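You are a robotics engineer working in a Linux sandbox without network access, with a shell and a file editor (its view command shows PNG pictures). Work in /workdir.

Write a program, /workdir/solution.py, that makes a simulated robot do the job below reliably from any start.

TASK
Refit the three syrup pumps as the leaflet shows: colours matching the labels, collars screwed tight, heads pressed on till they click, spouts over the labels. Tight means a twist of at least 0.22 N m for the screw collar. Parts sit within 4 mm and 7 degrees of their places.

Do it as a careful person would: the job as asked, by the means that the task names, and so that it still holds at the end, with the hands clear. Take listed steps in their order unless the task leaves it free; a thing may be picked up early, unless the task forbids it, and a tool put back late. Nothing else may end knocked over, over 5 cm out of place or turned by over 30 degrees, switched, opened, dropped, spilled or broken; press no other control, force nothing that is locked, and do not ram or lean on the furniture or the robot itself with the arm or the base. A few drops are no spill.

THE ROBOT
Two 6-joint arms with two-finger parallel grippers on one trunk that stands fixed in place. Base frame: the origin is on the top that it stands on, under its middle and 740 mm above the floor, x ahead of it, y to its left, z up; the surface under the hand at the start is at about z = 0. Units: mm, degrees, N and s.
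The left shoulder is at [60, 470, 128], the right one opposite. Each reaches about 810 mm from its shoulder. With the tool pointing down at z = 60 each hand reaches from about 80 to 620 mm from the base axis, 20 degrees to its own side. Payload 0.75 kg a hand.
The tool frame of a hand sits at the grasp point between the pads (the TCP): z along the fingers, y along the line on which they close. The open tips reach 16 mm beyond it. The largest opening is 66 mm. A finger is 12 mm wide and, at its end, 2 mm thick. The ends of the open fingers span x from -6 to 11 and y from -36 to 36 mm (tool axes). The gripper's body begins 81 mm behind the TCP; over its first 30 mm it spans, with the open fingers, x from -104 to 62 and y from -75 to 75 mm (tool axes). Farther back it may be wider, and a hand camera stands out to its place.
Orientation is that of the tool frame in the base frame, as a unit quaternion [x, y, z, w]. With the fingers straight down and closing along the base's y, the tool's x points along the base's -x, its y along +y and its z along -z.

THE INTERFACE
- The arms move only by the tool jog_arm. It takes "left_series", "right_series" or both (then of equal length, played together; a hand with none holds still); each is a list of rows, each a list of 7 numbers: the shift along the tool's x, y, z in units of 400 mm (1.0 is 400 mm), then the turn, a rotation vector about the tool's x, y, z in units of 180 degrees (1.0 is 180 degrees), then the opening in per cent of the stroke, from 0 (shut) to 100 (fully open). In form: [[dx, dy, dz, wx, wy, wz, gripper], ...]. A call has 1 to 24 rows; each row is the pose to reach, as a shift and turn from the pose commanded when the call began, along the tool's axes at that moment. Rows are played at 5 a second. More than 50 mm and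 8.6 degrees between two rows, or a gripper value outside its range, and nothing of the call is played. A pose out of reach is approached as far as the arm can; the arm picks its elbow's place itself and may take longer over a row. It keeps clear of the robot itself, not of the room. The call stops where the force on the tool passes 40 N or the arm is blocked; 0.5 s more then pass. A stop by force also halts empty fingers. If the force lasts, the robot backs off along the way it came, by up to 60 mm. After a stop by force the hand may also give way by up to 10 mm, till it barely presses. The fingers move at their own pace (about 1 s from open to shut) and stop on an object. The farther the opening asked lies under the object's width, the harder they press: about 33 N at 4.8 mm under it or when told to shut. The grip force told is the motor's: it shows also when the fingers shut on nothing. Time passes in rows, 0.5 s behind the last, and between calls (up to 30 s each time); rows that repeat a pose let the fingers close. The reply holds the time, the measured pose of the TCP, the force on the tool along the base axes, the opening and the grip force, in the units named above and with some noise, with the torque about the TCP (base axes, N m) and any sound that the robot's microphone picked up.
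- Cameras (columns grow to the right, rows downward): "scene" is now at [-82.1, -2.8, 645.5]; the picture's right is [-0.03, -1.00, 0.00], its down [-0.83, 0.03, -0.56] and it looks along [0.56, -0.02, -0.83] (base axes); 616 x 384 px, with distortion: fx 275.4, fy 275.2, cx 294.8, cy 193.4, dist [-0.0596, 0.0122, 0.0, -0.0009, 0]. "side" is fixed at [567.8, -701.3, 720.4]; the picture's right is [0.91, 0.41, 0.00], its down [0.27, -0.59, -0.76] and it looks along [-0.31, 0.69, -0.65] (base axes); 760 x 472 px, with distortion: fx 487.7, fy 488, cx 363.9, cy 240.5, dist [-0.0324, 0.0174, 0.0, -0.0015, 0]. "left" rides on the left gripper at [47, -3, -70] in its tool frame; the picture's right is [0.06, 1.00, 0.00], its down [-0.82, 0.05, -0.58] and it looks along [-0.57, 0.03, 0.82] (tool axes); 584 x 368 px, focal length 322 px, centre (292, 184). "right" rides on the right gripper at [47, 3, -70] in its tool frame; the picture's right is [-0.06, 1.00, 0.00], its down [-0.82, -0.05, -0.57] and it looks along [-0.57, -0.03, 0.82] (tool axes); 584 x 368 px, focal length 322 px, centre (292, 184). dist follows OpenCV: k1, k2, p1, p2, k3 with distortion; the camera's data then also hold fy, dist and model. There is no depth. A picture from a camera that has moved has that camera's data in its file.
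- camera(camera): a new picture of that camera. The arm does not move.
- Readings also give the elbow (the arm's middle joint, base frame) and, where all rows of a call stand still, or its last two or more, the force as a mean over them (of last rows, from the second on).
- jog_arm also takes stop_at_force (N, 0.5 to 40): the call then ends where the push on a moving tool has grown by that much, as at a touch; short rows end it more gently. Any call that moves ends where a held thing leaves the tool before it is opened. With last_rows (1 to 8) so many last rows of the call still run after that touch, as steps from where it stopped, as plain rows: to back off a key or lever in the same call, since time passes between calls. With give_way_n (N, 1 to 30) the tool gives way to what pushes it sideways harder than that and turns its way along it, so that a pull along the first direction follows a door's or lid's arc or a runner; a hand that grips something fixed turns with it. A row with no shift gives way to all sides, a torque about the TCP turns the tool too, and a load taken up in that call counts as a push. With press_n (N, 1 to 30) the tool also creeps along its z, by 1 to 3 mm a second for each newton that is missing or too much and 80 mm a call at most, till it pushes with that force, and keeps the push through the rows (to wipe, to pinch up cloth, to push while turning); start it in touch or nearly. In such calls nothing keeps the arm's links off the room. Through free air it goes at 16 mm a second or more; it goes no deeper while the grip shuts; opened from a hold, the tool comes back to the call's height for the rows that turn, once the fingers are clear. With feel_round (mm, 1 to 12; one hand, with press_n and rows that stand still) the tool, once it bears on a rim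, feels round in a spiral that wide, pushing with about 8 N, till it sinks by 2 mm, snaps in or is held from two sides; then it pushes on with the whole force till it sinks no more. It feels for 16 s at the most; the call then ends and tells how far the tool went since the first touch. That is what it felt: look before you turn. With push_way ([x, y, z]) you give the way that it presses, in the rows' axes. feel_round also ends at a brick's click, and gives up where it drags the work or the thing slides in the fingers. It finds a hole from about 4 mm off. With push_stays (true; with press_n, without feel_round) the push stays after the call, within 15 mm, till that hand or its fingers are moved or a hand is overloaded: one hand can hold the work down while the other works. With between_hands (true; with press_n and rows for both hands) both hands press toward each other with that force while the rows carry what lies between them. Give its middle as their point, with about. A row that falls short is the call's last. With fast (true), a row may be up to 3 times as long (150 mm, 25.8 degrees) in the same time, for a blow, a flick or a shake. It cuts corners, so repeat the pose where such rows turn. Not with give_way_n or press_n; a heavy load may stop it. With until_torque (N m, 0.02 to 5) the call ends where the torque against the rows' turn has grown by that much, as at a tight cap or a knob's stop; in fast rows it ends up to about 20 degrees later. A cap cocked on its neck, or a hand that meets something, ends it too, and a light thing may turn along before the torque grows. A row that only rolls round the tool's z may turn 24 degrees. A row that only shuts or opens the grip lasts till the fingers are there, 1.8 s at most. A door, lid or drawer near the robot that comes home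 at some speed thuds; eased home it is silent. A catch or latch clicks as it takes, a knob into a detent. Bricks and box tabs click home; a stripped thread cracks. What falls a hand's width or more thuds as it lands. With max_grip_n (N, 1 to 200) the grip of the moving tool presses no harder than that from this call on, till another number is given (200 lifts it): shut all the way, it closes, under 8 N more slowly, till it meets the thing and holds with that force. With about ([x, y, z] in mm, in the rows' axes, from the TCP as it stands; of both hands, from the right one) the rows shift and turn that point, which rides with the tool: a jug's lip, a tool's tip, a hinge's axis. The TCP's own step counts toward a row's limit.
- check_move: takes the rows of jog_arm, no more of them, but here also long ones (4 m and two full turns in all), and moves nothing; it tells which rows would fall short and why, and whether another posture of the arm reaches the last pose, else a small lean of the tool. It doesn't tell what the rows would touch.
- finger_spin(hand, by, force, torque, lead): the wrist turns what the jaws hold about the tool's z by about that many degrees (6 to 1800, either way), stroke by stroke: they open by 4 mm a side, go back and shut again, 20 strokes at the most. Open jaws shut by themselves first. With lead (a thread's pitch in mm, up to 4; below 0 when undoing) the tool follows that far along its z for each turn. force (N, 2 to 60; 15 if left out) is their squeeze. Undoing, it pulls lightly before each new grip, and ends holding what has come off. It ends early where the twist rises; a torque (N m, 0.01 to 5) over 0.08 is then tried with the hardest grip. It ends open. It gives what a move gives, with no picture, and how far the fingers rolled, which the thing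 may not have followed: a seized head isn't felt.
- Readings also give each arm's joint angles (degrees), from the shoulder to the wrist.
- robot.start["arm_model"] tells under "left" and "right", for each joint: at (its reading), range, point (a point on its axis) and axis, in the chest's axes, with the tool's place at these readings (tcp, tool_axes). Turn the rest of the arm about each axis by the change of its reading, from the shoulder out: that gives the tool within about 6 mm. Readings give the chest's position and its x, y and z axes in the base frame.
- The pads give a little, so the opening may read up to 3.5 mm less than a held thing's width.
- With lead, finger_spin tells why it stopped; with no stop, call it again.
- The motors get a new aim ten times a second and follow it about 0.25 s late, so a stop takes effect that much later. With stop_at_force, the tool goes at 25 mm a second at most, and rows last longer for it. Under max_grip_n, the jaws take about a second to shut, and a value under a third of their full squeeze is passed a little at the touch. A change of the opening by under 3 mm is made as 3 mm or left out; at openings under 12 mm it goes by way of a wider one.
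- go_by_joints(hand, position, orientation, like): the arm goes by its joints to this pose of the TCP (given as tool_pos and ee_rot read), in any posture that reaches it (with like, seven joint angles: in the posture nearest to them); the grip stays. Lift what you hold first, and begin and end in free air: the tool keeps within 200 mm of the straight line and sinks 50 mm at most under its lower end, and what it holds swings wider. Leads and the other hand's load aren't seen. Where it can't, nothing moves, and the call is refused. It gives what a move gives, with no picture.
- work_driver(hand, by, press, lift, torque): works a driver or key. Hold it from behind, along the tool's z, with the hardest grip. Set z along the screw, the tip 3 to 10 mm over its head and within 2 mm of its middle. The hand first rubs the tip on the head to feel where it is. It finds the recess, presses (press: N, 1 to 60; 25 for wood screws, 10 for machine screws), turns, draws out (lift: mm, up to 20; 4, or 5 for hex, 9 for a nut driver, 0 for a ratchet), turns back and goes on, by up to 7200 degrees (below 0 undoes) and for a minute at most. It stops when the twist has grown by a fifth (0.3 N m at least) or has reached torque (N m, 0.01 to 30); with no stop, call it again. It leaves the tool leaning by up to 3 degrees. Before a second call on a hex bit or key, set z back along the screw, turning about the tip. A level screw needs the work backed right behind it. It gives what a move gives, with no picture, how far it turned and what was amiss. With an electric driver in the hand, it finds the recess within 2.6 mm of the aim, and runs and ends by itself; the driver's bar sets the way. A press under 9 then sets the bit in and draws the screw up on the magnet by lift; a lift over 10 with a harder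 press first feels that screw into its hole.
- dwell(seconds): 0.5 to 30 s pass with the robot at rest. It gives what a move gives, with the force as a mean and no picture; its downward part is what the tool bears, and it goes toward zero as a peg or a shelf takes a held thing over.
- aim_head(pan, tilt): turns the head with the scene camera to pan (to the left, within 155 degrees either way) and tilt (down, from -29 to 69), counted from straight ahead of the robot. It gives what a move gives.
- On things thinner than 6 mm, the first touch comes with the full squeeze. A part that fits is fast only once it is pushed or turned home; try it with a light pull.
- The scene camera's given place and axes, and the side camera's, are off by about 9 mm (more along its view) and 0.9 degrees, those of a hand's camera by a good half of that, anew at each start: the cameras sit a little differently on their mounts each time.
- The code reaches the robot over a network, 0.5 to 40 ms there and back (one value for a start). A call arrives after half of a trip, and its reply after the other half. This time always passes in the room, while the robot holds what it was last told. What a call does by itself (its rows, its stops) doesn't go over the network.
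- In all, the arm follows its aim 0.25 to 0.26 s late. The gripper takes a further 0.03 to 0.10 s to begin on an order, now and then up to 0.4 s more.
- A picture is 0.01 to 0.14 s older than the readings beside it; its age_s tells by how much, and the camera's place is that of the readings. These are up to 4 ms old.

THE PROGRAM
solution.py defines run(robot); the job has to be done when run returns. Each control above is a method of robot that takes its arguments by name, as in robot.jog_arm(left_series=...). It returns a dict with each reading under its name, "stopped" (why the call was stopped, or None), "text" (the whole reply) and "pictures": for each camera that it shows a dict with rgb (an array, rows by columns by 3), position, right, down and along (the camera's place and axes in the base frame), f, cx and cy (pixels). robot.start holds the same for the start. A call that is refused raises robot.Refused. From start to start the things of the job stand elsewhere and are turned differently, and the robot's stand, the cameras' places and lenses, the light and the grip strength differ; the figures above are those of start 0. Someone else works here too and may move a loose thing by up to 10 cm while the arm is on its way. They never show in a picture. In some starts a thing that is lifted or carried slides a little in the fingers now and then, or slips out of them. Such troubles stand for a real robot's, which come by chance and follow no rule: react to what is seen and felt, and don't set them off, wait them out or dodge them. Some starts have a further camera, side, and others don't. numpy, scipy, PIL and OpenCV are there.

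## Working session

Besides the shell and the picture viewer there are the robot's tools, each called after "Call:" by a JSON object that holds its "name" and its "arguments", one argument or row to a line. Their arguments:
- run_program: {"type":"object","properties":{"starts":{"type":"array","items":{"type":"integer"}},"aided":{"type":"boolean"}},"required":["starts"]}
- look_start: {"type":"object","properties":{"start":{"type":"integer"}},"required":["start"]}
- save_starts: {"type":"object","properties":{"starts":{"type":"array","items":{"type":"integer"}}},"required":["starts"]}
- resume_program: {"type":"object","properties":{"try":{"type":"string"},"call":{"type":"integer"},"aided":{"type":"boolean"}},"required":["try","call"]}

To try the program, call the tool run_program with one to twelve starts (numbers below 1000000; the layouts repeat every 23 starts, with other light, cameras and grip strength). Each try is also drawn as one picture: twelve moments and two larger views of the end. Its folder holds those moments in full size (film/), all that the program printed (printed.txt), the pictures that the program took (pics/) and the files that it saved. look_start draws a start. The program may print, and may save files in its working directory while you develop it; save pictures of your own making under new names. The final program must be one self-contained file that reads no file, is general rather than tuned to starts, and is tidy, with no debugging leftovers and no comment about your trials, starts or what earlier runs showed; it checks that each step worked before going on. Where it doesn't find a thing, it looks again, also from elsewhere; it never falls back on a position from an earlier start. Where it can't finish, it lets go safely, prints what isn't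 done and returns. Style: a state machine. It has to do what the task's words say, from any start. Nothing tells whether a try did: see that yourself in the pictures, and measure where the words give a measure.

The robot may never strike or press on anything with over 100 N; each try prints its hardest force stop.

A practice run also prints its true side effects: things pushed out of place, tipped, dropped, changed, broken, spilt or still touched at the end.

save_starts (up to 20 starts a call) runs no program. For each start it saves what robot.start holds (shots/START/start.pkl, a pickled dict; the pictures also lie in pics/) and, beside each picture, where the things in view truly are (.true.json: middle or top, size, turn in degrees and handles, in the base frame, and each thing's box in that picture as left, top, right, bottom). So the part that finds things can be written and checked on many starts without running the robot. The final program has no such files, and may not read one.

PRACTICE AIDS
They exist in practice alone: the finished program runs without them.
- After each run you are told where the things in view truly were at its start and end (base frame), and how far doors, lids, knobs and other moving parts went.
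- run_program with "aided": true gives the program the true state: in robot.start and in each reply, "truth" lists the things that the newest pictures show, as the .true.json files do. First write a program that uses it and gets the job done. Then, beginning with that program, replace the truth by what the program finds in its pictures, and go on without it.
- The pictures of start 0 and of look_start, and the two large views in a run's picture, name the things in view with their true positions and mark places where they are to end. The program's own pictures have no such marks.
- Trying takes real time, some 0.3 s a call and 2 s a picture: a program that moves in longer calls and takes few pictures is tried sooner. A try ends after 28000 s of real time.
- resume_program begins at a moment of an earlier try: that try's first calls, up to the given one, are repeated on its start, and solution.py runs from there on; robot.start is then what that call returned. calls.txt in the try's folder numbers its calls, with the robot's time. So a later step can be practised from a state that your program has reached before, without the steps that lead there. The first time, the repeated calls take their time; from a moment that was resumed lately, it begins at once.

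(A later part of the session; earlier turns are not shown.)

```bash
cd /workdir && cat src/50_machine.py
```

```text
# ---------------------------------------------------------------- the job

JOBS = [(kind[colour] if isinstance(kind, dict) else kind, colour)
        for kind in (BARREL, SPRING, PLUNGERS, COLLAR, HEADS) for colour in COLOURS]
SETBACKS = 10           # as many are put up with for one part
NUDGES = 1.6 * np.array([(0, 0), (0, 0), (-1, 0), (1, 0), (0, 1), (0, -1), (-2, 0), (2, 0)])
TIGHT = 0.36            # N m as read: the twist that is asked for, the wrist's friction, and a margin
THREAD_PITCH = 3.0
WRIST_RANGE = 163.0     # degrees either way, for a stroke on a collar
MOST_SCREWING = 2600.0  # degrees, after which a collar that still turns is looked at again


class Refit:
    """The state machine. Each state does and checks one thing, and returns the next state."""

    def __init__(self, robot):
        self.troubles = (Setback, robot.Refused, ValueError, cv2.error)
        self.cell = Cell(robot)
        self.stock = Stock(self.cell)
        self.jobs = list(JOBS)
        self.ready = False              # whether the arms are calibrated
        self.arm = self.cell.arms[0]    # the one at work
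        self.thing = None               # the part that is to be picked up
        self.grasp = None               # how it is held, or will be
        self.taking = None              # the grasp in which the other hand takes it over
        self.spot = None                # where it is set down on its way
        self.spin = None                # how far it is spun in its berth
        self.seen = None                # its pose on the pump
        self.begin_job()

    def begin_job(self):
        self.setbacks = 0
        self.refusals = 0               # signs that the grasp doesn't suit; at two, the part is set down
        self.misses = 0                 # times that the part hasn't gone in
        self.spout_turns = 0
        self.aside = np.zeros(3)        # how far what the part goes into stands off the pump's axis
        self.on_pump = False            # whether the part has been let go there
        self.fast = False               # whether it has been screwed tight, or has clicked
        self.stock.mirages = []
        for arm in self.cell.arms:
            arm.shunned = []

    def run(self, state):
        while state:
            try:
                enter(self, state)
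                state = state()
            except self.troubles as setback:
                print(f"{state.__name__}: {setback}")
                self.setbacks += 1
                state = self.recover if self.setbacks < SETBACKS else self.give_up

    @property
    def kind(self):
        return self.jobs[0][0]

    @property
    def colour(self):
        return self.jobs[0][1]

    @property
    def guide(self):
        """What the job's part goes into or onto."""
        return {BARREL: NECK, HEADS[self.colour]: PLUNGERS[self.colour]}.get(self.kind, BARREL)

    def seat(self, height):
        return self.cell.seat(self.colour, height)

    def berth(self):
        kind = self.kind
        return Berth(Pose(self.aside) * self.seat(kind.release), kind.entry - kind.release, (self.colour,))

    # The states

    def prepare(self):
        """Find the station, and calibrate both arms on it."""
        self.cell.find_station()
        for arm in self.cell.arms:
            self.arm = arm
            self.cell.calibrate(arm)
        self.cell.anchor()
        self.ready = True
        return self.choose

    def choose(self):
        """Pick a part and a grasp for the next job."""
        if not self.jobs:
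            return self.finish
        if not self.stock.of(self.kind):
            return self.search
        cost, self.grasp, self.spot, self.thing = plan(self.cell, self.stock.next_of(self.kind), self.berth())
        if cost == np.inf:
            self.stock.drop(self.thing)
            raise Setback(f"no grasp for the {self.kind.name}")
        self.arm = self.grasp.arm
        note("plan", self.kind.name, self.colour, self.thing.pose.at, cost, self.arm.side, self.grasp.grip.frame.at, self.grasp.tool.axes[:, 2], self.spot and self.spot.pose.at)
        return self.approach

    def search(self):
        """Look until a part of the job's kind is found, whether it stands or has fallen."""
        stock, kind = self.stock, self.kind
        around = stock.fallen.get(kind, self.thing.pose.at if self.thing else self.cell.station.at)
        for view in stock.views(kind, around):
            stock.take_in(view)
            if stock.of(kind) or view.arm and any(stock.inspect(kind, place) for place in stock.hints(view, kind)[:2]):
                return self.choose
        self.setbacks += SETBACKS // 2
        raise Setback(f"no {kind.name} is to be seen")

    def approach(self):
        """Go near the part, see where exactly it is, and bring the open fingers round it."""
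        arm, thing, stock = self.arm, self.thing, self.stock
        arm.opening = self.grasp.opening
        self.cell.go(arm, backed(thing.pose * self.grasp.tool, APPROACH))
        view = arm.look()
        if thing.holder and stock.track_holder(view, thing.holder) < 0.25:
            stock.empty(thing.holder)
            raise self.missing(thing.holder)
        pose = thing.sighted(view)
        if not pose:
            stock.drop(thing)
            stock.mirages.append(thing.middle())
            raise self.missing(self.kind)
        turn, thing.pose = norm(thing.pose.twist_to(pose)[3:]), pose
        stock.add(thing)
        if turn > rad(25) or pick_cost(self.cell, self.grasp, thing) == np.inf:
            raise Setback(f"the {self.kind.name} needs another grasp")
        self.close_in(self.grasp, thing, view)
        return self.pick

    def pick(self):
        """Grip the part and lift it clear."""
        arm, thing = self.arm, self.thing
        self.stock.drop(thing)
        self.take_hold(self.grasp, thing)
        tool = self.ease_out() if thing.holder is STAND and self.setbacks < 4 else arm.pose()
        arm.glide(raised(tool, thing.lift), 8)
        self.need_hold()
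        return self.onward()

    def present(self):
        """Hold the part out to the other hand."""
        arm = self.arm
        _, self.taking, pose = easiest_meeting(self.cell, self.grasp, placings(self.cell, self.kind, self.berth()))
        if not pose:
            self.refusals += 2
            raise Setback(f"the {self.kind.name} can't be handed over in this grasp")
        note("meeting", pose.at, self.taking.tool.axes[:, 2], hands_gap(self.grasp, self.taking))
        self.cell.go(arm, pose * self.grasp.tool)
        self.need_hold()
        self.see_held(arm.look())
        if hands_gap(self.grasp, self.taking) < 1:
            raise Setback(f"the {self.kind.name} has slid in the fingers")
        return self.take_over

    def take_over(self):
        """Grip the part with the other hand, and let go with the first."""
        giver, taker = self.arm, self.taking.arm
        thing = Thing(self.kind, giver.pose() * giver.held, astray=True)
        taker.opening = self.taking.opening
        self.cell.go(taker, backed(thing.pose * self.taking.tool, APPROACH), alone=False)
        view = self.look(taker)
        thing.pose = thing.sighted(view, view.pose.axes.T[:2]) or thing.pose
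        try:
            self.close_in(self.taking, thing, view)
            self.take_hold(self.taking, thing)
            self.arm, self.grasp = taker, self.taking
        finally:
            self.cell.other(self.arm).leave(6)
        return self.carry

    def set_down(self):
        """Put the part down on the table, to be picked up afresh."""
        arm, spot = self.arm, self.spot
        pose = spun(spot.pose, self.easiest_spin(spot))
        self.cell.go(arm, raised(pose * self.grasp.tool, 35))
        self.need_hold()
        self.see_held(arm.look())
        arm.land(raised(pose * self.grasp.tool, 25))
        arm.probe(raised(pose * self.grasp.tool, -2), 10)
        arm.leave()
        if spot.astray:
            self.stock.fallen[self.kind] = pose.at
            self.stock.inspect(self.kind, pose(self.kind.shape.middle) * [1, 1, 0])
        else:
            self.stock.add(Thing(self.kind, pose))
        return self.choose

    def carry(self):
        """Bring the part beside its pump, and see from there how it is held and how the station stands."""
        arm = self.arm
        self.spin = self.easiest_spin(self.berth())
        self.cell.go(arm, self.lookout())
        self.need_hold()
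        view = arm.look()
        if not self.see_held(view) and self.misses:
            self.refusals += 2
            raise Setback(f"the {self.kind.name} doesn't show as it should in the fingers")
        self.need_station(view)
        self.see_guide(view)
        return self.insert

    def insert(self):
        """Lower the part into its berth; where it catches, lift it, to look again and try a little aside."""
        arm, lead_in, tool = self.arm, self.berth().lead_in, self.letting_go()
        tool.at += unit(tool.axes[:, :2].T * [1, 1, 0]).T @ NUDGES[self.misses % len(NUDGES)]
        self.cell.go(arm, raised(tool, lead_in + HOVER))
        arm.land(raised(tool, lead_in + HOVER / 2), arm.held.at)
        self.need_hold()
        note("mouth", (arm.pose() * arm.held).at - self.berth().pose.at - lead_in * UP, self.aside)
        home = self.press_on(tool) if self.kind.shape.spout else self.lower(tool, lead_in)
        if home:
            return self.release
        self.misses += 1
        arm.glide(raised(tool, lead_in + HOVER), 6)
        if self.misses % len(NUDGES):
            return self.carry
        self.refusals += 1
        raise Setback(f"the {self.kind.name} doesn't go in")

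    def release(self):
        """Let go of the part on its pump, and back away."""
        self.on_pump = True
        self.arm.leave()
        return self.check

    def check(self):
        """Look at the pump: is the part on it, and how does it sit?"""
        kind, self.seen = self.kind, self.find_on_pump()
        seat = self.seat(kind.seat)
        if not self.seen:
            self.stock.fallen.setdefault(kind, seat.at)
            self.on_pump = self.fast = False
            raise Setback(f"the {kind.name} isn't on the {self.colour} pump")
        off = seat.twist_to(self.seen)
        note("sits", off * [1, 1, 1, 57.3, 57.3, 57.3])
        if kind is COLLAR:
            if not self.fast:
                return self.screw
            if off[2] > 5.5:
                self.fast = False
                raise Setback("the collar is tight, but doesn't seem to be down")
        if kind.shape.spout:
            if not self.fast or norm(off[:3]) > 3.5 or self.seen.axes[2, 2] < np.cos(rad(7)):
                return self.press_top
            if abs(off[5]) > rad(4):
                return self.turn_spout
        self.cell.add_part(kind, self.colour)
        self.jobs.pop(0)
        self.begin_job()
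        return self.choose

    def screw(self):
        """Run the collar down, stroke by stroke, and tighten it."""
        cell, opening = self.cell, 58.0
        _, arm = best_of(cell.arms, lambda arm: summed(
            cell.unease(arm, self.on_axis(arm, height, roll), opening, (self.colour,))
            for height in (120, 200) for roll in range(-150, 151, 60)))
        if not arm:
            raise Setback("neither arm stands upright over the collar")
        self.arm, arm.opening = arm, opening
        cell.go(arm, self.on_axis(arm, 200, -WRIST_RANGE))
        self.need_station(arm.look())
        arm.glide(self.on_axis(arm, 124, -WRIST_RANGE))
        turned_by = 0.0
        while turned_by < MOST_SCREWING:
            arm.land(self.on_axis(arm, 120, -WRIST_RANGE), PAD * UP, 1.2)
            if not arm.close_on(COLLAR.other_grips[0].width):
                raise Setback("the fingers don't hold the collar")
            note("stroke", turned_by, arm.gap, arm.pose()(PAD * UP) - self.seat(0).at, arm.force)
            turned_by += max(self.stroke(), 100)
            if self.fast:
                arm.grip(opening)
                arm.glide(raised(arm.pose(), 80) * Pose([30, 0, 0]))    # the camera then sees it at a slant
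                return self.check
            arm.grip(52)
            arm.roll(-WRIST_RANGE - arm.rolled(), step=23)
        raise Setback("the collar doesn't get tight")

    def press_top(self):
        """Press the head on with the shut fingertips."""
        def unease(choice):
            arm, tool = choice
            return summed(self.cell.unease(arm, raised(tool, height), 0, (self.colour,)) for height in (0, APPROACH))

        tip, top = PAD + 5 * UP, self.seen(self.kind.shape.height * UP)
        tools = [Pose(top - tool_down(yaw) @ tip, tool_down(yaw)) for yaw in TURNS]
        _, choice = best_of(itertools.product(self.cell.arms, tools), unease)
        if not choice:
            raise Setback("neither arm stands upright over the head")
        arm, tool = choice
        self.arm, arm.opening = arm, 0.0
        self.cell.go(arm, raised(tool, 25))
        arm.land(raised(tool, 6), tip)
        arm.probe(raised(tool, -5), 6)
        clicked = any(arm.press(tip, force) for force in (18, 25, 32))
        self.fast |= clicked
        arm.opening = self.kind.grip.width + SPREAD
        arm.glide(raised(tool, 30))
        if not clicked:
            raise Setback("the head doesn't click")
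        return self.check

    def turn_spout(self):
        """Grip the head on its pump, and turn its spout toward the label."""
        seat = self.seat(self.kind.seat)
        off = bearing(seat.axes.T @ self.seen.axes[:, 0])
        thing = Thing(self.kind, Pose(self.seen.at, seat.axes @ rot_z(off)))
        berth = Berth(spun(thing.pose, -np.clip(off, -rad(45), rad(45))), 0, (self.colour,))
        _, grasp = easiest_move(self.cell, thing, placings(self.cell, self.kind, berth))
        self.spout_turns += 1
        if not grasp or self.spout_turns > SETBACKS:
            raise Setback("the spout can't be turned over the label")
        self.arm = arm = grasp.arm
        arm.opening = grasp.opening
        self.cell.go(arm, backed(thing.pose * grasp.tool, APPROACH))
        arm.land(thing.pose * grasp.tool)
        if not arm.close_on(grasp.grip.width):
            raise Setback("the fingers don't hold the head")
        arm.glide(berth.pose * thing.pose.inverse() * arm.pose(), 2)
        arm.leave()
        return self.check

    def recover(self):
        """Get clear, and go on from what is true now."""
        arm = self.arm
        arm.grip(arm.opening)
        if arm.held and arm.holds():
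            self.cell.withdraw(arm)
            if self.refusals >= 2:
                self.spot, self.refusals = self.way_out(), 0
            return self.onward()
        if arm.held:
            self.stock.fallen[self.kind] = arm.pose().at
            self.on_pump = norm((arm.pose().at - self.seat(0).at)[:2]) < 60
        arm.let_go()
        self.cell.withdraw(arm)
        if self.on_pump:
            return self.check
        return self.choose if self.ready else self.prepare

    def give_up(self):
        """Set down what is in the hand, and stop."""
        arm = self.arm
        try:
            if arm.held and arm.holds():
                self.cell.withdraw(arm)
                self.spot = self.way_out()
                self.set_down()
        except self.troubles as setback:
            print(f"give_up: {setback}")
        return self.finish

    def finish(self):
        """Take both hands away, and tell how far the job has got."""
        for arm in (self.arm, self.cell.other(self.arm)):
            try:
                arm.let_go()
                self.cell.withdraw(arm)
                self.cell.park(arm)
            except self.troubles as setback:
                print(f"finish: {setback}")
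        if self.jobs:
            print("Not done: " + ", ".join(f"{kind.name} ({colour} pump)" for kind, colour in self.jobs))
        else:
            print("All three pumps are refitted.")
        return None

    # Picking up and holding

    def look(self, arm):
        """A hand's view, past the other hand's fingers."""
        view, other = arm.look(), self.cell.other(arm)
        hide_fingers(view, other.pose(), other.gap)
        return view

    def missing(self, what):
        """The setback of not seeing a part or a holder. After more than one, the next look is from elsewhere."""
        if self.setbacks:
            self.arm.shunned.append(self.arm.joints)
        return Setback(f"the {what.name} isn't where it was")

    def close_in(self, grasp, thing, view):
        """Look at a part once more from nearer by, and bring the open fingers round it."""
        arm = grasp.arm
        arm.glide(backed(thing.pose * grasp.tool, 15))
        nearer = self.look(arm)
        fit = thing.fit([nearer], thing.pose)
        note("second", fit.quality, thing.pose.twist_to(fit.pose) * [1, 1, 1, 57.3, 57.3, 57.3])
        if fit.quality < 0.7 * thing.least_fit:
            raise Setback(f"the {self.kind.name} doesn't show from nearer by")
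        thing.pose = thing.fit([view, nearer], fit.pose, (3, 2)).pose
        arm.land(backed(thing.pose * grasp.tool, 6 * thing.astray), tolerance=1.6)
        if thing.astray:
            arm.probe(thing.pose * grasp.tool, 8)

    def take_hold(self, grasp, thing):
        """Shut the fingers on a part, which centres it between them."""
        arm = grasp.arm
        if not arm.close_on(grasp.grip.width):
            raise Setback(f"the fingers haven't caught the {self.kind.name}")
        note("gripped", arm.gap, arm.force)
        self.refusals = self.misses = 0
        held = arm.pose().inverse() * thing.pose
        self.hold(grasp, Pose([0, -held(grasp.grip.frame.at)[1], 0]) * held)

    def ease_out(self):
        """Draw a barrel half out of the stand, bearing outward so that it doesn't jam, and see that the stand stays
        down. Returns the tool pose from which it has risen."""
        arm, gripped = self.arm, self.arm.pose()
        outward = (self.thing.pose.at - self.stock.holders[STAND].at) * [1, 1, 0] / 20
        tool = Pose(outward) * gripped
        for height in (6, 45):
            arm.glide(raised(tool, height), 6)
        view = arm.look()
        view.hide(view.tool(arm.load))
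        if self.stock.track_holder(view, STAND, 6) < 0.32:
            arm.probe(gripped, 10)
            arm.let_go()
            self.stock.add(self.thing)
            raise Setback("the stand seems to come up with the barrel")
        return tool

    def hold(self, grasp, pose):
        grasp.arm.hold(self.kind, pose)
        grasp.tool = pose.inverse()

    def need_hold(self):
        if not self.arm.holds():
            raise Setback(f"the {self.kind.name} isn't between the fingers")

    def see_held(self, view):
        """Correct the held part's pose, should it have slid in the fingers, and hide it; tells whether it showed."""
        arm = self.arm
        score, pose = in_hand(view, self.kind, self.grasp.grip, view.tool * arm.held)
        note("held", score, *held_change(view.tool, arm.held, pose))
        if score > 0.3:
            self.hold(self.grasp, view.tool.inverse() * pose)
        view.hide(view.tool(arm.load))
        return score > 0.3

    def onward(self):
        """The state that goes on with a held part."""
        if self.spot:
            return self.set_down
        return self.carry if self.grasp.grip is self.kind.grip else self.present

    def way_out(self):
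        """A spot on which the held part can be set down."""
        _, spot = open_spot(self.cell, self.grasp, Thing(self.kind, self.arm.pose() * self.arm.held, astray=True))
        if not spot:
            raise Setback(f"there is no room to set the {self.kind.name} down")
        return spot

    # Putting in

    def easiest_spin(self, berth):
        """How far to spin the held part in a berth for the arm to reach there most easily."""
        _, spin = best_of([0.0] if self.kind.shape.spout or berth.astray else TURNS, lambda spin: place_cost(
            self.cell, self.grasp, berth, spun(berth.pose, spin) * self.grasp.tool))
        if spin is None:
            self.refusals += 2
            raise Setback(f"the {self.kind.name} can't be brought to its place in this grasp")
        return spin

    def letting_go(self):
        """The tool pose at which the held part is in its berth."""
        return spun(self.berth().pose, self.spin) * self.grasp.tool

    def lookout(self):
        """A tool pose beside the berth, from which the camera sees the pump's disc and top past the held part."""
        def priced(shift, tilt):
            tool = Pose(hover.at + shift, hover.axes @ rot_y(rad(tilt)))
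            hidden = sum(1 - outlook.showing(tool.inverse()(rim)).mean() for rim in rims)
            unease = self.cell.unease(arm, tool, arm.gap, least=12, loaded=True)
            return 10 * hidden + norm(shift) / 50 + tilt / 15 + 0.3 * unease, tool

        arm, outlook, guide = self.arm, self.arm.outlook(), self.guide
        hover = raised(self.letting_go(), self.berth().lead_in + HOVER + 5)
        rims = [self.seat(height)(circle_edge(0 * UP, radius + 4, 24)[:, 0]) for height, radius in (
            (STATION_TOP, DISC_RADIUS), (guide.seat + guide.shape.height, guide.shape.radii[-1]))]
        side = unit(hover.axes[:, 1] * [1, 1, 0])
        shifts = combined(range(-90, 91, 30), (-60, -40, 40, 60), (0, 25, 50)) @ [np.cross(side, UP), side, UP]
        return min([(np.inf, hover)] + [priced(shift, tilt) for shift in shifts for tilt in (0, 15, 30)], key=first)[1]

    def need_station(self, view):
        if not self.cell.track_station(view):
            self.cell.find_station()
            raise Setback("the station isn't where it was")

    def see_guide(self, view):
        """Find how far aside of its place the guide stands."""
        guide, seat = self.guide, self.seat(self.guide.seat)
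        shifts = grid(3, 0.5, square_to(seat(guide.shape.height * UP) - view.pose.at))
        score, pose = scan(view, guide.seated, [seat], shifts, by_grain, 0.015 * norm(shifts, axis=1) ** 2)
        fit = Fit([view], guide.seated, pose, freedom((1, 1, 0.5), 0), (3, 2, 2))
        note("guide", score, fit.count, fit.quality, fit.pose.at - seat.at)
        if score > 0.4 and fit.count > 35:
            self.aside = (fit.pose.at - seat.at) * [1, 1, 0]

    def lower(self, tool, lead_in):
        """Feel the way past the entry, and then on to the berth; tells whether the part got there."""
        arm, snug = self.arm, self.kind is not COLLAR
        stages = [(-2, np.clip(0.6 * lead_in, 8, 16))]      # a height over the berth, and by how much it may be missed
        if snug and lead_in > 10:
            stages.insert(0, (lead_in - 7, 4.2))
        for height, slack in stages:
            arm.probe(raised(tool, height), 10)
            self.need_hold()
            off = (arm.pose() * arm.held).at - self.berth().pose.at
            note("in", height, off, arm.force, arm.stopped and "STOP")
            if off[2] > height + slack or snug and norm(off[:2]) > 4.5:
                return False
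        return True

    def press_on(self, tool):
        """Set the head on its plunger and press, as long as it stays there; tells whether it clicked."""
        arm = self.arm
        arm.probe(raised(tool, -4), 10)
        for force in (15, 20):
            self.need_hold()
            off = (arm.pose() * arm.held).at - (tool * arm.held).at
            note("in", off, arm.force, arm.stopped and "STOP")
            if norm(off[:2]) > 2.7 or off[2] < -12:
                break
            self.fast = arm.press(PAD, force)
            note("pressed", force, self.fast, (arm.pose() * arm.held).at - self.berth().pose.at, arm.gap)
            if self.fast:
                arm.press(PAD, 10)
                break
        return self.fast

    # Checking

    def find_on_pump(self):
        """The pose of the job's part on its pump, as seen from here or from elsewhere; None if it doesn't show."""
        kind, arm, views = self.kind, self.arm, []
        top = self.seat(kind.seat)(kind.shape.skin[-8:])
        pose = self.on_the_pump(arm.look()) if arm.outlook().showing(arm.pose().inverse()(top)).mean() > 0.7 else None
        for distance in (130, 160, 130):
            if pose:
                break
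            view = self.cell.look_at(top, distance, 35, views, (-4, 0) if kind is SPRING else (0, 20))
            if view:
                self.arm, pose = view.arm, self.on_the_pump(view)
                views.append(view)
        return pose

    def on_the_pump(self, view):
        """The pose of the job's part on its pump, or None if this view doesn't show it there."""
        self.cell.track_station(view)
        kind, seat = self.kind, self.seat(self.kind.seat)
        if kind.shape.spout:
            return head_on_plunger(view, kind, seat)
        shifts = combined((-1, 0, 1), (-1, 0, 1), np.arange(-3, 20, 0.7))
        mouth, barrel = scan(view, BARREL_TOP, [self.seat(BARREL.seat)], shifts[shifts[:, 2] < 6], by_grain)
        slant = deg(np.arccos(unit(view.pose.at - barrel(BARREL.shape.height * UP))[2]))
        note("mouth seen", mouth, slant)
        if kind is BARREL:
            return barrel if slant > 15 and mouth > 0.5 else None
        if kind is SPRING:
            note("coils", coil_in_barrel(view, barrel))
            return seat if slant < 27 and coil_in_barrel(view, barrel) > 0.53 else None
        score, pose = scan(view, kind.seated, [seat], shifts, by_grain)
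        note("on pump", score)
        return pose if score > (max(mouth, 0.24) if kind is COLLAR else 0.36) else None

    # Screwing

    def on_axis(self, arm, height, roll):
        """The tool upright on the pump's axis, with its pads at a height and its wrist rolled by some degrees."""
        tool = Pose(self.seat(height + PAD[2]).at, tool_down(0))
        q = arm.kin.inverse(arm.calibration.base.inverse() * tool)
        return tool if q is None else spun(tool, rad(roll) - (q - arm.calibration.offsets)[5] * arm.kin.signs[5])

    def stroke(self):
        """Turn the gripped collar until it is tight or the wrist's range ends; tells by how many degrees."""
        arm = self.arm
        start = arm.rolled()
        while arm.rolled() < WRIST_RANGE - 12 and not self.fast:
            before, by = arm.rolled(), min(WRIST_RANGE - arm.rolled(), 170)
            arm.roll(by, by / 360 * THREAD_PITCH, until_torque=0.12)
            note("turned", arm.rolled(), arm.force, arm.twist, arm.stopped)
            self.fast = bool(arm.stopped) and self.tighten()
            if arm.rolled() < before + 3:
                break
        return arm.rolled() - start

    def tighten(self):
        """Creep on from a rise of the twist; tells whether it has come to be tight."""
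        arm, firm = self.arm, 0
        for step in range(16):
            if arm.rolled() > WRIST_RANGE + 6:
                break
            arm.roll(0.2 if firm else 0.8 if arm.twist > 0.2 else 1.5)
            note("creep", arm.rolled(), arm.twist)
            firm = firm + 1 if arm.twist > TIGHT else 0
            if firm == 2:
                return True
            if step >= 4 and arm.twist < 0.12:
                break
        return False


def run(robot):
    refit = Refit(robot)
    refit.run(refit.prepare)
```

```bash
cd /workdir && cat src/30_cell.py src/40_plan.py
```

```text
# ---------------------------------------------------------------- both arms about the station

class Cell:
    """Both arms, the station and other obstacles, and ways between these."""

    def __init__(self, robot):
        self.robot = robot
        self.arms = [Arm(robot, side) for side in ("left", "right")]
        self.obstacles, self.leaflet = Obstacles(), Obstacles()
        self.obstacles.put("table", block(Pose(), 5000, -100, 0))
        self.obstacles.put("mast", post((0, 0), 52, 75))
        for arm in self.arms:
            foot = arm.kin.shoulder * [1, 1, 0]
            self.obstacles.put(arm.side, post(foot, 104, 22), block(Pose(foot - [140, 0, 0]), (70, 50), -100, 90, 20))
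        self.parked = {arm: np.vstack([MAST_BALLS, *arm.body(TUCKED, STROKE)]) for arm in self.arms}
        self.station = None
        self.fitted = {colour: [NECK] for colour in COLOURS}
        self.head_mount = Pose()        # corrects the head camera's reported pose
        self.random = np.random.default_rng(0)

    def other(self, arm):
        return self.arms[arm is self.arms[0]]

    def clearances(self, arm, q, gap, spared=(), loaded=True, others=None):
        """The arm's distances from the obstacles and the robot, and that from where a leaflet may stand."""
        hand, forearm, upper = arm.body(q, gap, loaded)
        moving = np.vstack([hand, forearm])
        everything = np.vstack([moving, upper])
        own = np.vstack([upper, balls(arm.kin.shoulder * [1, 1, 0.2], arm.kin.shoulder * [1, 1, 0.7], 62, 3)])
        return (np.r_[self.obstacles.gaps(moving, spared), ball_gap(hand, own) - 44,
                      ball_gap(moving, self.parked[self.other(arm)] if others is None else others),
                      2 * (HALF_ROOM - abs(everything[:, 1]) - everything[:, 3]).min()],
                self.leaflet.gaps(hand)[0] if self.station else np.inf)

    def unease(self, arm, tool, gap, spared=(), least=0.0, loaded=False):
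        """How awkward a tool pose is; infinite if it is out of reach or collides."""
        q = arm.solve(tool)
        if q is None:
            return np.inf
        clearances, leaflet = self.clearances(arm, q, gap, spared, loaded)
        if clearances.min() < least:
            return np.inf
        return (np.sum(np.maximum(0, least + 20 - clearances) ** 2) / 100 + max(0, 10 - leaflet) / 15
                + max(0, 8 - deg(arm.kin.margin(q))) / 3 + (max(0, 46 - deg(q[2])) / 6) ** 2
                + (q[3] / rad(35)) ** 2 + (q[5] / rad(130)) ** 2
                + sum(4 * np.exp(-(norm(q - shunned) / rad(30)) ** 2) for shunned in arm.shunned))

    def travel(self, arm, goal, margin=15.0):
        """Go to a posture through free air, by the first way that is clear; with less room to spare if need be."""
        other, gap = self.other(arm), max(arm.gap, arm.opening)
        others = np.vstack([MAST_BALLS, *other.body(other.joints, max(other.gap, other.opening))])

        def slack(q):
            clearances, leaflet = self.clearances(arm, q, gap, others=others)
            return np.r_[clearances, leaflet + margin]

        def tucked(q, share):
            return q + (TUCKED - q) * [0, 1, 1, 1, 1, 0] * share

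        def free(vias, care):
            """Whether a way keeps the margin from everything, or gains it steadily from what is near at its ends."""
            path = arm.spaced(arm.joints, vias + [goal], 12)
            for k in self.random.permutation(len(path)):
                near = [gaps - 1.5 + 1.8 * care * steps for gaps, steps in zip(ends, (k + 1, len(path) - 1 - k))]
                needed = np.minimum(np.minimum(*near), 7 + (margin - 7) * care)
                needed[-1] -= 30 * (1 - care)
                if (slack(path[k]) < needed).any():
                    return False
            return True

        ends = slack(arm.joints), slack(goal)
        ways = [[tucked(arm.joints + (goal - arm.joints) * at, share) for at in places] for share, places in (
            (0, ()), (0.15, (0.5,)), (0.15, (0, 1)), (0.3, (0.5,)), (0.3, (0, 1)), (0.6, (0, 1)), (1, (0, 1)))]
        for care, attempt in itertools.product((1, 0.5, 0), range(150)):
            vias = ways[attempt] if attempt < len(ways) else [
                tucked(q, self.random.random()) + self.random.normal(0, 0.2, 6) for q in (arm.joints, goal)]
            if all(arm.kin.margin(q) > rad(2) for q in vias) and free(vias, care):
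                arm.follow(arm.spaced(arm.joints, vias + [goal], 36))
                return
        raise Setback(f"the {arm.side} arm has no free way")

    def park(self, arm):
        if abs(arm.joints - TUCKED).max() > rad(5):
            self.travel(arm, TUCKED)

    def go(self, arm, tool, alone=True):
        """Bring the tool to a pose; unless both are needed, with the other arm out of the way."""
        q = arm.solve(tool)
        if q is None:
            raise Setback(f"the {arm.side} arm can't reach")
        if alone:
            self.park(self.other(arm))
        self.travel(arm, q)

    def withdraw(self, arm):
        """Rise until the hand and its load are clear of everything."""
        for height in range(0, 140, 10):
            q = arm.solve(raised(arm.pose(), height))
            if q is not None and self.clearances(arm, q, arm.gap)[0].min() > 12:
                if height:
                    arm.glide(raised(arm.pose(), height), 6)
                return

    def viewpoint(self, arm, target, distance, axes):
        """The tool pose from which the camera has the target before it at this distance."""
        return Pose(target - axes @ (AIM * distance + arm.calibration.mount.at), axes)

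    def look_at(self, points, distance, beginning=35.0, unlike=(), tilts=(-15, 0, 20)):
        """A picture of these points, by the arm that sees them best and from another side than some other views;
        None if it can't be had. What is nearer to the points than beginning doesn't count as hiding them."""
        def cost(choice):
            arm, tool = choice
            unease = self.unease(arm, tool, STROKE, least=12)
            if unease == np.inf:
                return unease
            eye = tool(arm.calibration.mount.at)
            shown = self.obstacles.in_sight(eye, points, beginning) & outlooks[arm].showing(tool.inverse()(points))
            alike = [ramp(unit(eye - target) @ unit(view.pose.at - target), 0.7, 1) for view in unlike]
            return (unease + 15 * (1 - shown.mean()) + 10 * sum(alike) + 0.5 * abs(arm.solve(tool) - arm.joints).max()
                    if shown.mean() > 0.3 else np.inf)

        target = points.mean(0)
        outlooks = {arm: arm.mounted(copy.copy(arm.lens), Pose(), STROKE) for arm in self.arms}
        _, choice = best_of([(arm, self.viewpoint(arm, target, distance, tool_down(rad(yaw), rad(tilt))))
                             for arm in self.arms for yaw in range(0, 360, 20) for tilt in tilts], cost)
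        if not choice:
            return None
        arm, tool = choice
        arm.opening = STROKE
        try:
            self.go(arm, tool)
        except Setback as setback:
            print(f"look_at: {setback}")
            self.withdraw(arm)
            return None
        return arm.look()

    def scene_view(self):
        """A picture from the head, with both arms out of its way."""
        for arm in self.arms:
            self.park(arm)
        view = View(self.robot.camera(camera="scene")["pictures"]["scene"])
        view.pose = view.pose * self.head_mount
        for arm in self.arms:
            view.hide_balls(np.vstack(arm.body(arm.joints, STROKE)))
        return view

    def find_station(self):
        """Look for the station with the head camera, in other directions too if need be."""
        for pan in (None, 0, 45, -45):
            if pan is not None:
                self.robot.aim_head(pan=pan, tilt=55)
            view = self.scene_view()
            finds = [scan(view, station_shape, turned(Pose(place), 180, 5), grid(25, 5))
                     for place in peaks(view, "green", STATION_TOP, DISC_RADIUS, 3)]
            score, pose = max(finds, key=first, default=(0, None))
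            if score > 0.3:
                self.set_station(Fit([view], station_shape, pose, freedom((10, 10, 0), (0, 0, 5)), (4, 3, 2)).pose)
                return
        raise Setback("the station is nowhere to be seen")

    def past_pumps(self, view):
        """A copy of a view in which the robot and what stands on the station are hidden."""
        view = view.fork()
        mast = MAST_BALLS if view.arm else MAST_BALLS[:8]
        view.hide_balls(np.vstack([mast, [0, 0, 30, 55]] + [np.r_[arm.kin.shoulder[:2], 40, 75] for arm in self.arms]))
        for arm in self.arms:
            if arm is not view.arm:
                view.hide_balls(np.vstack(arm.body(arm.joints, arm.gap)))
        for colour, kinds in self.fitted.items():
            for kind in kinds:
                skin = self.seat(colour, kind.seat)(kind.shape.skin)
                view.hide(skin[skin[:, 2] >= STATION_TOP - 2])
        return view

    def hide_station(self, view):
        view.hide(self.station(combined(*zip(-STATION_HALF - 2, STATION_HALF + 2), (0, STATION_TOP))))

    def track_station(self, view):
        """Correct the station's place from a hand's view; tells whether it may still be about there."""
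        view = self.past_pumps(view)
        _, pose = scan(view, station_shape, [grounded(self.station)], grid(9, 1.5))
        fit = Fit([view], station_shape, pose, freedom((3, 3, 1), (0, 0, 1)), (5, 3, 2, 2))
        note("station", fit.count, fit.quality, self.station.twist_to(fit.pose) * [1, 1, 1, 0, 0, 57.3])
        if fit.count > 30 and fit.quality > 0.3:
            self.set_station(fit.pose)
        return fit.quality > 0.3 or fit.shown < 45

    def set_station(self, pose):
        """Record the station's pose, and with it the obstacles on it and the room behind it for the leaflet."""
        self.station = pose
        self.obstacles.put("station", block(pose, STATION_HALF, -100, STATION_TOP))
        self.leaflet.put("leaflet", block(pose * Pose([215, -50, 130], rot_y(rad(-60))), (160, 280), -999, 0))
        for colour, kinds in self.fitted.items():
            parts = [blocks_of(kind, self.seat(colour, kind.seat)) for kind in kinds]
            self.obstacles.put(colour, *itertools.chain(*parts))

    def add_part(self, kind, colour):
        self.fitted[colour].append(kind)
        self.set_station(self.station)

    def seat(self, colour, height):
        """A part's pose on a pump, with its foot at this height and its x over the label."""
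        return self.station * Pose(NECKS[colour] + height * UP, rot_z(np.pi))

    def calibration_postures(self, arm, count):
        """Postures that see the station, as unlike each other as may be; the first one sees it from afar."""
        heading = bearing(self.station.at - arm.kin.shoulder)
        choices = []
        least, most = (-70, -60, -5, -10, -45, 170), (70, 60, 35, 10, 45, 290)
        for y, yaw, tilt, lean, roll, distance in self.random.uniform(least, most, (600, 6)):
            axes = tool_down(heading + rad(yaw), rad(tilt)) @ rot_of([rad(lean), 0, 0]) @ rot_z(rad(roll))
            tool = self.viewpoint(arm, self.station([0, y, NECK_TOP]), distance, axes)
            q = arm.solve(tool)
            if q is not None and arm.kin.margin(q) > rad(4) and q[2] > rad(30):
                clearances, leaflet = self.clearances(arm, q, STROKE)
                if clearances.min() > 45 and leaflet > 0:
                    choices.append((q, distance - abs(y)))
        if len(choices) < count:
            raise Setback(f"the {arm.side} arm can't look at the station")
        postures = np.array([q for q, _ in choices])
        chosen = [int(np.argmax([overview for _, overview in choices]))]
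        while len(chosen) < count:
            apart = norm((postures[:, None] - postures[chosen]) / postures.std(0), axis=2).min(1)
            chosen.append(int(np.argmax(apart)))
        order = chosen[:1]
        while len(order) < count:
            order.append(min(set(chosen) - set(order), key=lambda k: abs(postures[k] - postures[order[-1]]).max()))
        return postures[order]

    def calibrate(self, arm):
        """Learn how far the arm and its camera are from their readings, from many views of the station."""
        calibration, pictures = arm.calibration, []
        self.park(self.other(arm))
        for q in self.calibration_postures(arm, 14):
            self.travel(arm, q, 40)
            view = arm.look()
            view.clear[:] = 1
            pictures.append(view.rgb)
            guess = coarse_station(view, self.station, 90)
            fit = Fit([view], bare_station_shape, guess, freedom(30, 8), (12, 8, 5, 3, 2, 2))
            if fit.count > 120 and fit.quality > 0.4:
                calibration.sightings.append((view.reported, arm.joints, *calibration.sighting(view, fit)))
                calibration.solve(self.station)
        if len(calibration.sightings) < 8:
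            raise Setback(f"the {arm.side} camera doesn't see the station well enough")
        view.develop(np.quantile(pictures, 0.7, axis=0))      # only the fingers are the same in all pictures
        view.pose = calibration.mount
        fit = Fit([view], finger_shape(arm.gap), Pose(), freedom(3, 1))
        if fit.quality > 0.6:
            calibration.fingers = calibration.sighting(view, fit)
        calibration.solve(self.station)
        note("calibrated", arm.side, len(calibration.sightings), fit.quality, deg(calibration.offsets))

    def anchor(self):
        """Put the station where the two calibrated arms say that it stands, and set the head camera right by it."""
        seen = [arm.calibration.base(arm.kin.shoulder) for arm in self.arms]
        true = [arm.kin.shoulder for arm in self.arms]
        turn = rot_z(wrap(bearing(true[0] - true[1]) - bearing(seen[0] - seen[1])))
        self.set_station(Pose((np.mean(true, 0) - turn @ np.mean(seen, 0)) * [1, 1, 0], turn) * self.station)
        for arm in self.arms:
            arm.calibration.solve(self.station)
        view = self.scene_view()
        fit = Fit([view], bare_station_shape, coarse_station(view, self.station, 20), freedom(10, 1), (5, 3, 2, 2))
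        if fit.quality > 0.3:
            self.head_mount = self.head_mount * view.pose.inverse() * self.station * fit.pose.inverse() * view.pose
        note("anchored", self.station.at, deg(bearing(self.station.axes[:, 0])), fit.quality)


# ---------------------------------------------------------------- choosing a grasp

HOVER = 14.0        # how far over its entry a part is brought through free air
TURNS = rad(np.arange(-180, 180, 10))
SPOUT_TURNS = [turn for turn in TURNS if abs(np.sin(turn)) < 0.66]      # these leave the spout between the fingers
MEETINGS = [Pose([x, 0, z], rot_y(rad(lean)))       # where the hands can meet before the robot
            for x, z in ((240, 320), (200, 400), (280, 400), (190, 470)) for lean in (-45, -20, 0)]


class Berth:
    """Where a part is let go, how far above that it first meets something, and the obstacles that it may touch."""

    def __init__(self, pose, lead_in, spared=(), astray=False):
        self.pose, self.lead_in, self.spared, self.astray = pose, lead_in, spared, astray


class Grasp:
    """An arm, one of a part's grips, the fingers' opening before it, and the tool's pose in the part's frame."""

    def __init__(self, arm, grip, turn, pitch, spread=SPREAD):
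        self.arm, self.grip, self.opening = arm, grip, grip.width + spread
        axes = grip.frame.axes @ tool_down(turn, pitch)
        self.tool = Pose(grip.frame.at - axes @ PAD, axes)


def cheapest(priced, extra, patience=60):
    """Of (cost, choice) pairs, the one that is best with an extra cost; patience limits the feasible ones tried."""
    best = (np.inf, None)
    for cost, choice in sorted(priced, key=first):
        if cost >= best[0] or not patience:
            break
        cost += extra(choice)
        patience -= cost < np.inf
        best = min(best, (cost, choice), key=first)
    return best


def pick_cost(cell, grasp, thing):
    """How awkward it is to close in on a thing, and to lift it."""
    tool = thing.pose * grasp.tool
    spared = (thing,) if grasp.grip is thing.kind.grip else ()
    stages = ((tool, spared), (backed(tool, 15), spared), (backed(tool, APPROACH), (thing,)),
              (raised(tool, thing.lift), (thing,)))
    return summed(cell.unease(grasp.arm, pose, grasp.opening, allowed, -1.0 * thing.astray) for pose, allowed in stages)


def place_cost(cell, grasp, berth, tool):
    """How awkward it is to lower the tool to a pose at a berth, and to leave it."""
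    return summed(cell.unease(grasp.arm, pose, grasp.opening, berth.spared)
                  for pose in (raised(tool, berth.lead_in + HOVER + 5), tool, backed(tool, APPROACH)))


def placings(cell, kind, berth):
    """The grasps in which a part can be put into a berth, as (cost, grasp). A round part may go in at any spin."""
    priced = []
    for arm, pitch in itertools.product(cell.arms, rad(np.arange(0, 45, 5))):
        grasps = [Grasp(arm, kind.grip, turn, pitch) for turn in (SPOUT_TURNS if kind.shape.spout else TURNS)]
        costs = np.array([place_cost(cell, grasp, berth, berth.pose * grasp.tool) for grasp in grasps])
        costs = (costs if kind.shape.spout else np.full_like(costs, costs.min())) + (pitch / rad(18)) ** 2
        priced += [(cost, grasp) for cost, grasp in zip(costs, grasps) if cost < np.inf]
    return priced


def pickups(cell, thing, grips):
    """The grasps in which a thing that is astray can be picked up, as (cost, grasp)."""
    if not thing.astray:
        return []
    grasps = [Grasp(arm, grip, turn, pitch, 10.0) for arm in cell.arms for grip in grips
              for turn in TURNS for pitch in rad(np.arange(-180, 180, 15))]
    from_above = [grasp for grasp in grasps if (thing.pose * grasp.tool).axes[2, 2] < -0.62]
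    return [(pick_cost(cell, grasp, thing), grasp) for grasp in from_above]


def easiest_move(cell, thing, final):
    """Of the final grasps, the easiest one in which a thing can be picked up, too: its cost, and the grasp."""
    return cheapest(final, lambda grasp: pick_cost(cell, grasp, thing), 120)


def free_spots(cell, around, spared=()):
    """Places on the table with room for a part and the fingers round it, the handiest first."""
    places = combined(range(80, 420, 30), range(-420, 421, 30), [20.0])
    room = np.minimum(cell.obstacles.distances(places, ("table", *spared)).min(0),
                      cell.leaflet.distances(places)[0] + 18)
    remote = abs(places[:, 1] - around[1] / 2) + 0.3 * abs(places[:, 0] - 200) + 3 * np.maximum(0, 75 - room)
    return (places * [1, 1, 0])[[k for k in np.argsort(remote) if room[k] > 50]]


def open_spot(cell, grasp, thing):
    """The easiest berth on the table for a thing, as it lies now and in this grasp: the cost, and the berth."""
    lying = Pose(axes=thing.pose.axes)
    lying.at = -lying(thing.shape.middle) * [1, 1, 0] - lying(thing.shape.skin)[:, 2].min() * UP
    spots = [Berth(Pose(place, rot_z(turn)) * lying, 0, (thing,), astray=True)
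             for place in free_spots(cell, thing.pose.at, (thing,))[:18:3] for turn in TURNS[::3]]
    return best_of(spots, lambda spot: place_cost(cell, grasp, spot, spot.pose * grasp.tool))


def hands_gap(giving, taking):
    """The least distance between the hands while one closes in on a part and the other then leaves it."""
    return min(ball_gap(hand_balls(holding.tool, holding.grip.width),
                        hand_balls(backed(moving.tool, back), moving.opening))
               for holding, moving in ((giving, taking), (taking, giving)) for back in (0, 15, 35))


def easiest_meeting(cell, giving, final):
    """How a held part gets into one of the other hand's final grasps: the cost, that grasp, and the part's pose."""
    def crowding(taking):
        gap = hands_gap(giving, taking)
        angle = np.arccos(np.clip(giving.tool.axes[:, 2] @ taking.tool.axes[:, 2], -1, 1))
        return max(0, 12 - gap) ** 2 / 10 + ((angle - rad(95)) / rad(25)) ** 2 if gap > 2 else np.inf

    def poses(taking):
        """The part at each meeting place, with both tools leaning alike toward each other."""
        ways = giving.tool.axes[:, 2], taking.tool.axes[:, 2]
        across, up = unit(ways[1] - ways[0]) * np.sign(giving.arm.kin.shoulder[1]), -unit(ways[0] + ways[1])
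        axes = np.array([np.cross(across, up), across, up])
        return [meeting * Pose(-axes @ taking.grip.frame.at, axes) for meeting in MEETINGS]

    def unease(choice):
        taking, pose = choice
        return summed(cell.unease(grasp.arm, backed(pose * grasp.tool, back), grasp.opening, least=12) / 2
                      for back in (0, APPROACH) for grasp in (giving, taking))

    priced = [(cost + crowding(taking), taking) for cost, taking in final if taking.arm is not giving.arm]
    cost, choice = cheapest([(cost, (taking, pose)) for cost, taking in sorted(priced, key=first)[:8]
                             if cost < np.inf for pose in poses(taking)], unease)
    return cost, *(choice or (None, None))


# Each way to a berth gives its cost, the first grasp, and the spot on which the thing is set down between, if any.

def direct_way(cell, thing, berth, final):
    """In one move."""
    return *easiest_move(cell, thing, final), None


def relay_way(cell, thing, berth, final):
    """In two moves, by a free spot on which the thing stands in between."""
    ways = [(np.inf, None, None)]
    if thing.pose.axes[2, 2] > 0.9 and thing.kind is not BARREL:
        for place in free_spots(cell, (berth.pose.at + thing.pose.at) / 2, (thing,))[:12:2]:
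            spot = Berth(Pose(place, berth.pose.axes), 0, (thing,))
            onward, _ = easiest_move(cell, Thing(thing.kind, spot.pose), final)
            if onward < min(ways, key=first)[0]:
                cost, grasp = easiest_move(cell, thing, placings(cell, thing.kind, spot))
                ways.append((cost + onward + 8, grasp, spot))
    return min(ways, key=first)


def handover_way(cell, thing, berth, final):
    """Through both hands, beginning with one of the thing's other grips."""
    cost, grasp = cheapest(pickups(cell, thing, thing.kind.other_grips),
                           lambda grasp: easiest_meeting(cell, grasp, final)[0], 12)
    return cost + 12, grasp, None


def clearing_way(cell, thing, berth, final):
    """By laying the thing down in the open, from where there is little room round it."""
    ways = [(np.inf, None, None)]
    for cost, grasp in sorted(pickups(cell, thing, [thing.kind.grip, *thing.kind.other_grips]), key=first)[:5]:
        onward, spot = open_spot(cell, grasp, thing)
        ways.append((cost + onward + 40, grasp, spot))
    return min(ways, key=first)


def plan(cell, things, berth):
    """Which thing to bring to a berth and how: the cost, the grasp, a spot to set it down on first, and the thing."""
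    final = placings(cell, things[0].kind, berth)
    plans = [(np.inf, None, None, things[0], things[0].pose)]
    for good_enough, way in ((0, direct_way), (18, relay_way), (30, handover_way), (50, clearing_way)):
        if min(plans, key=first)[0] <= good_enough:
            break
        for thing in things:
            for pose in thing.alike():
                thing.pose = pose
                plans.append((*way(cell, thing, berth, final), thing, pose))
    cost, grasp, spot, thing, pose = min(plans, key=first)
    thing.pose = pose
    return cost, grasp, spot, thing
```

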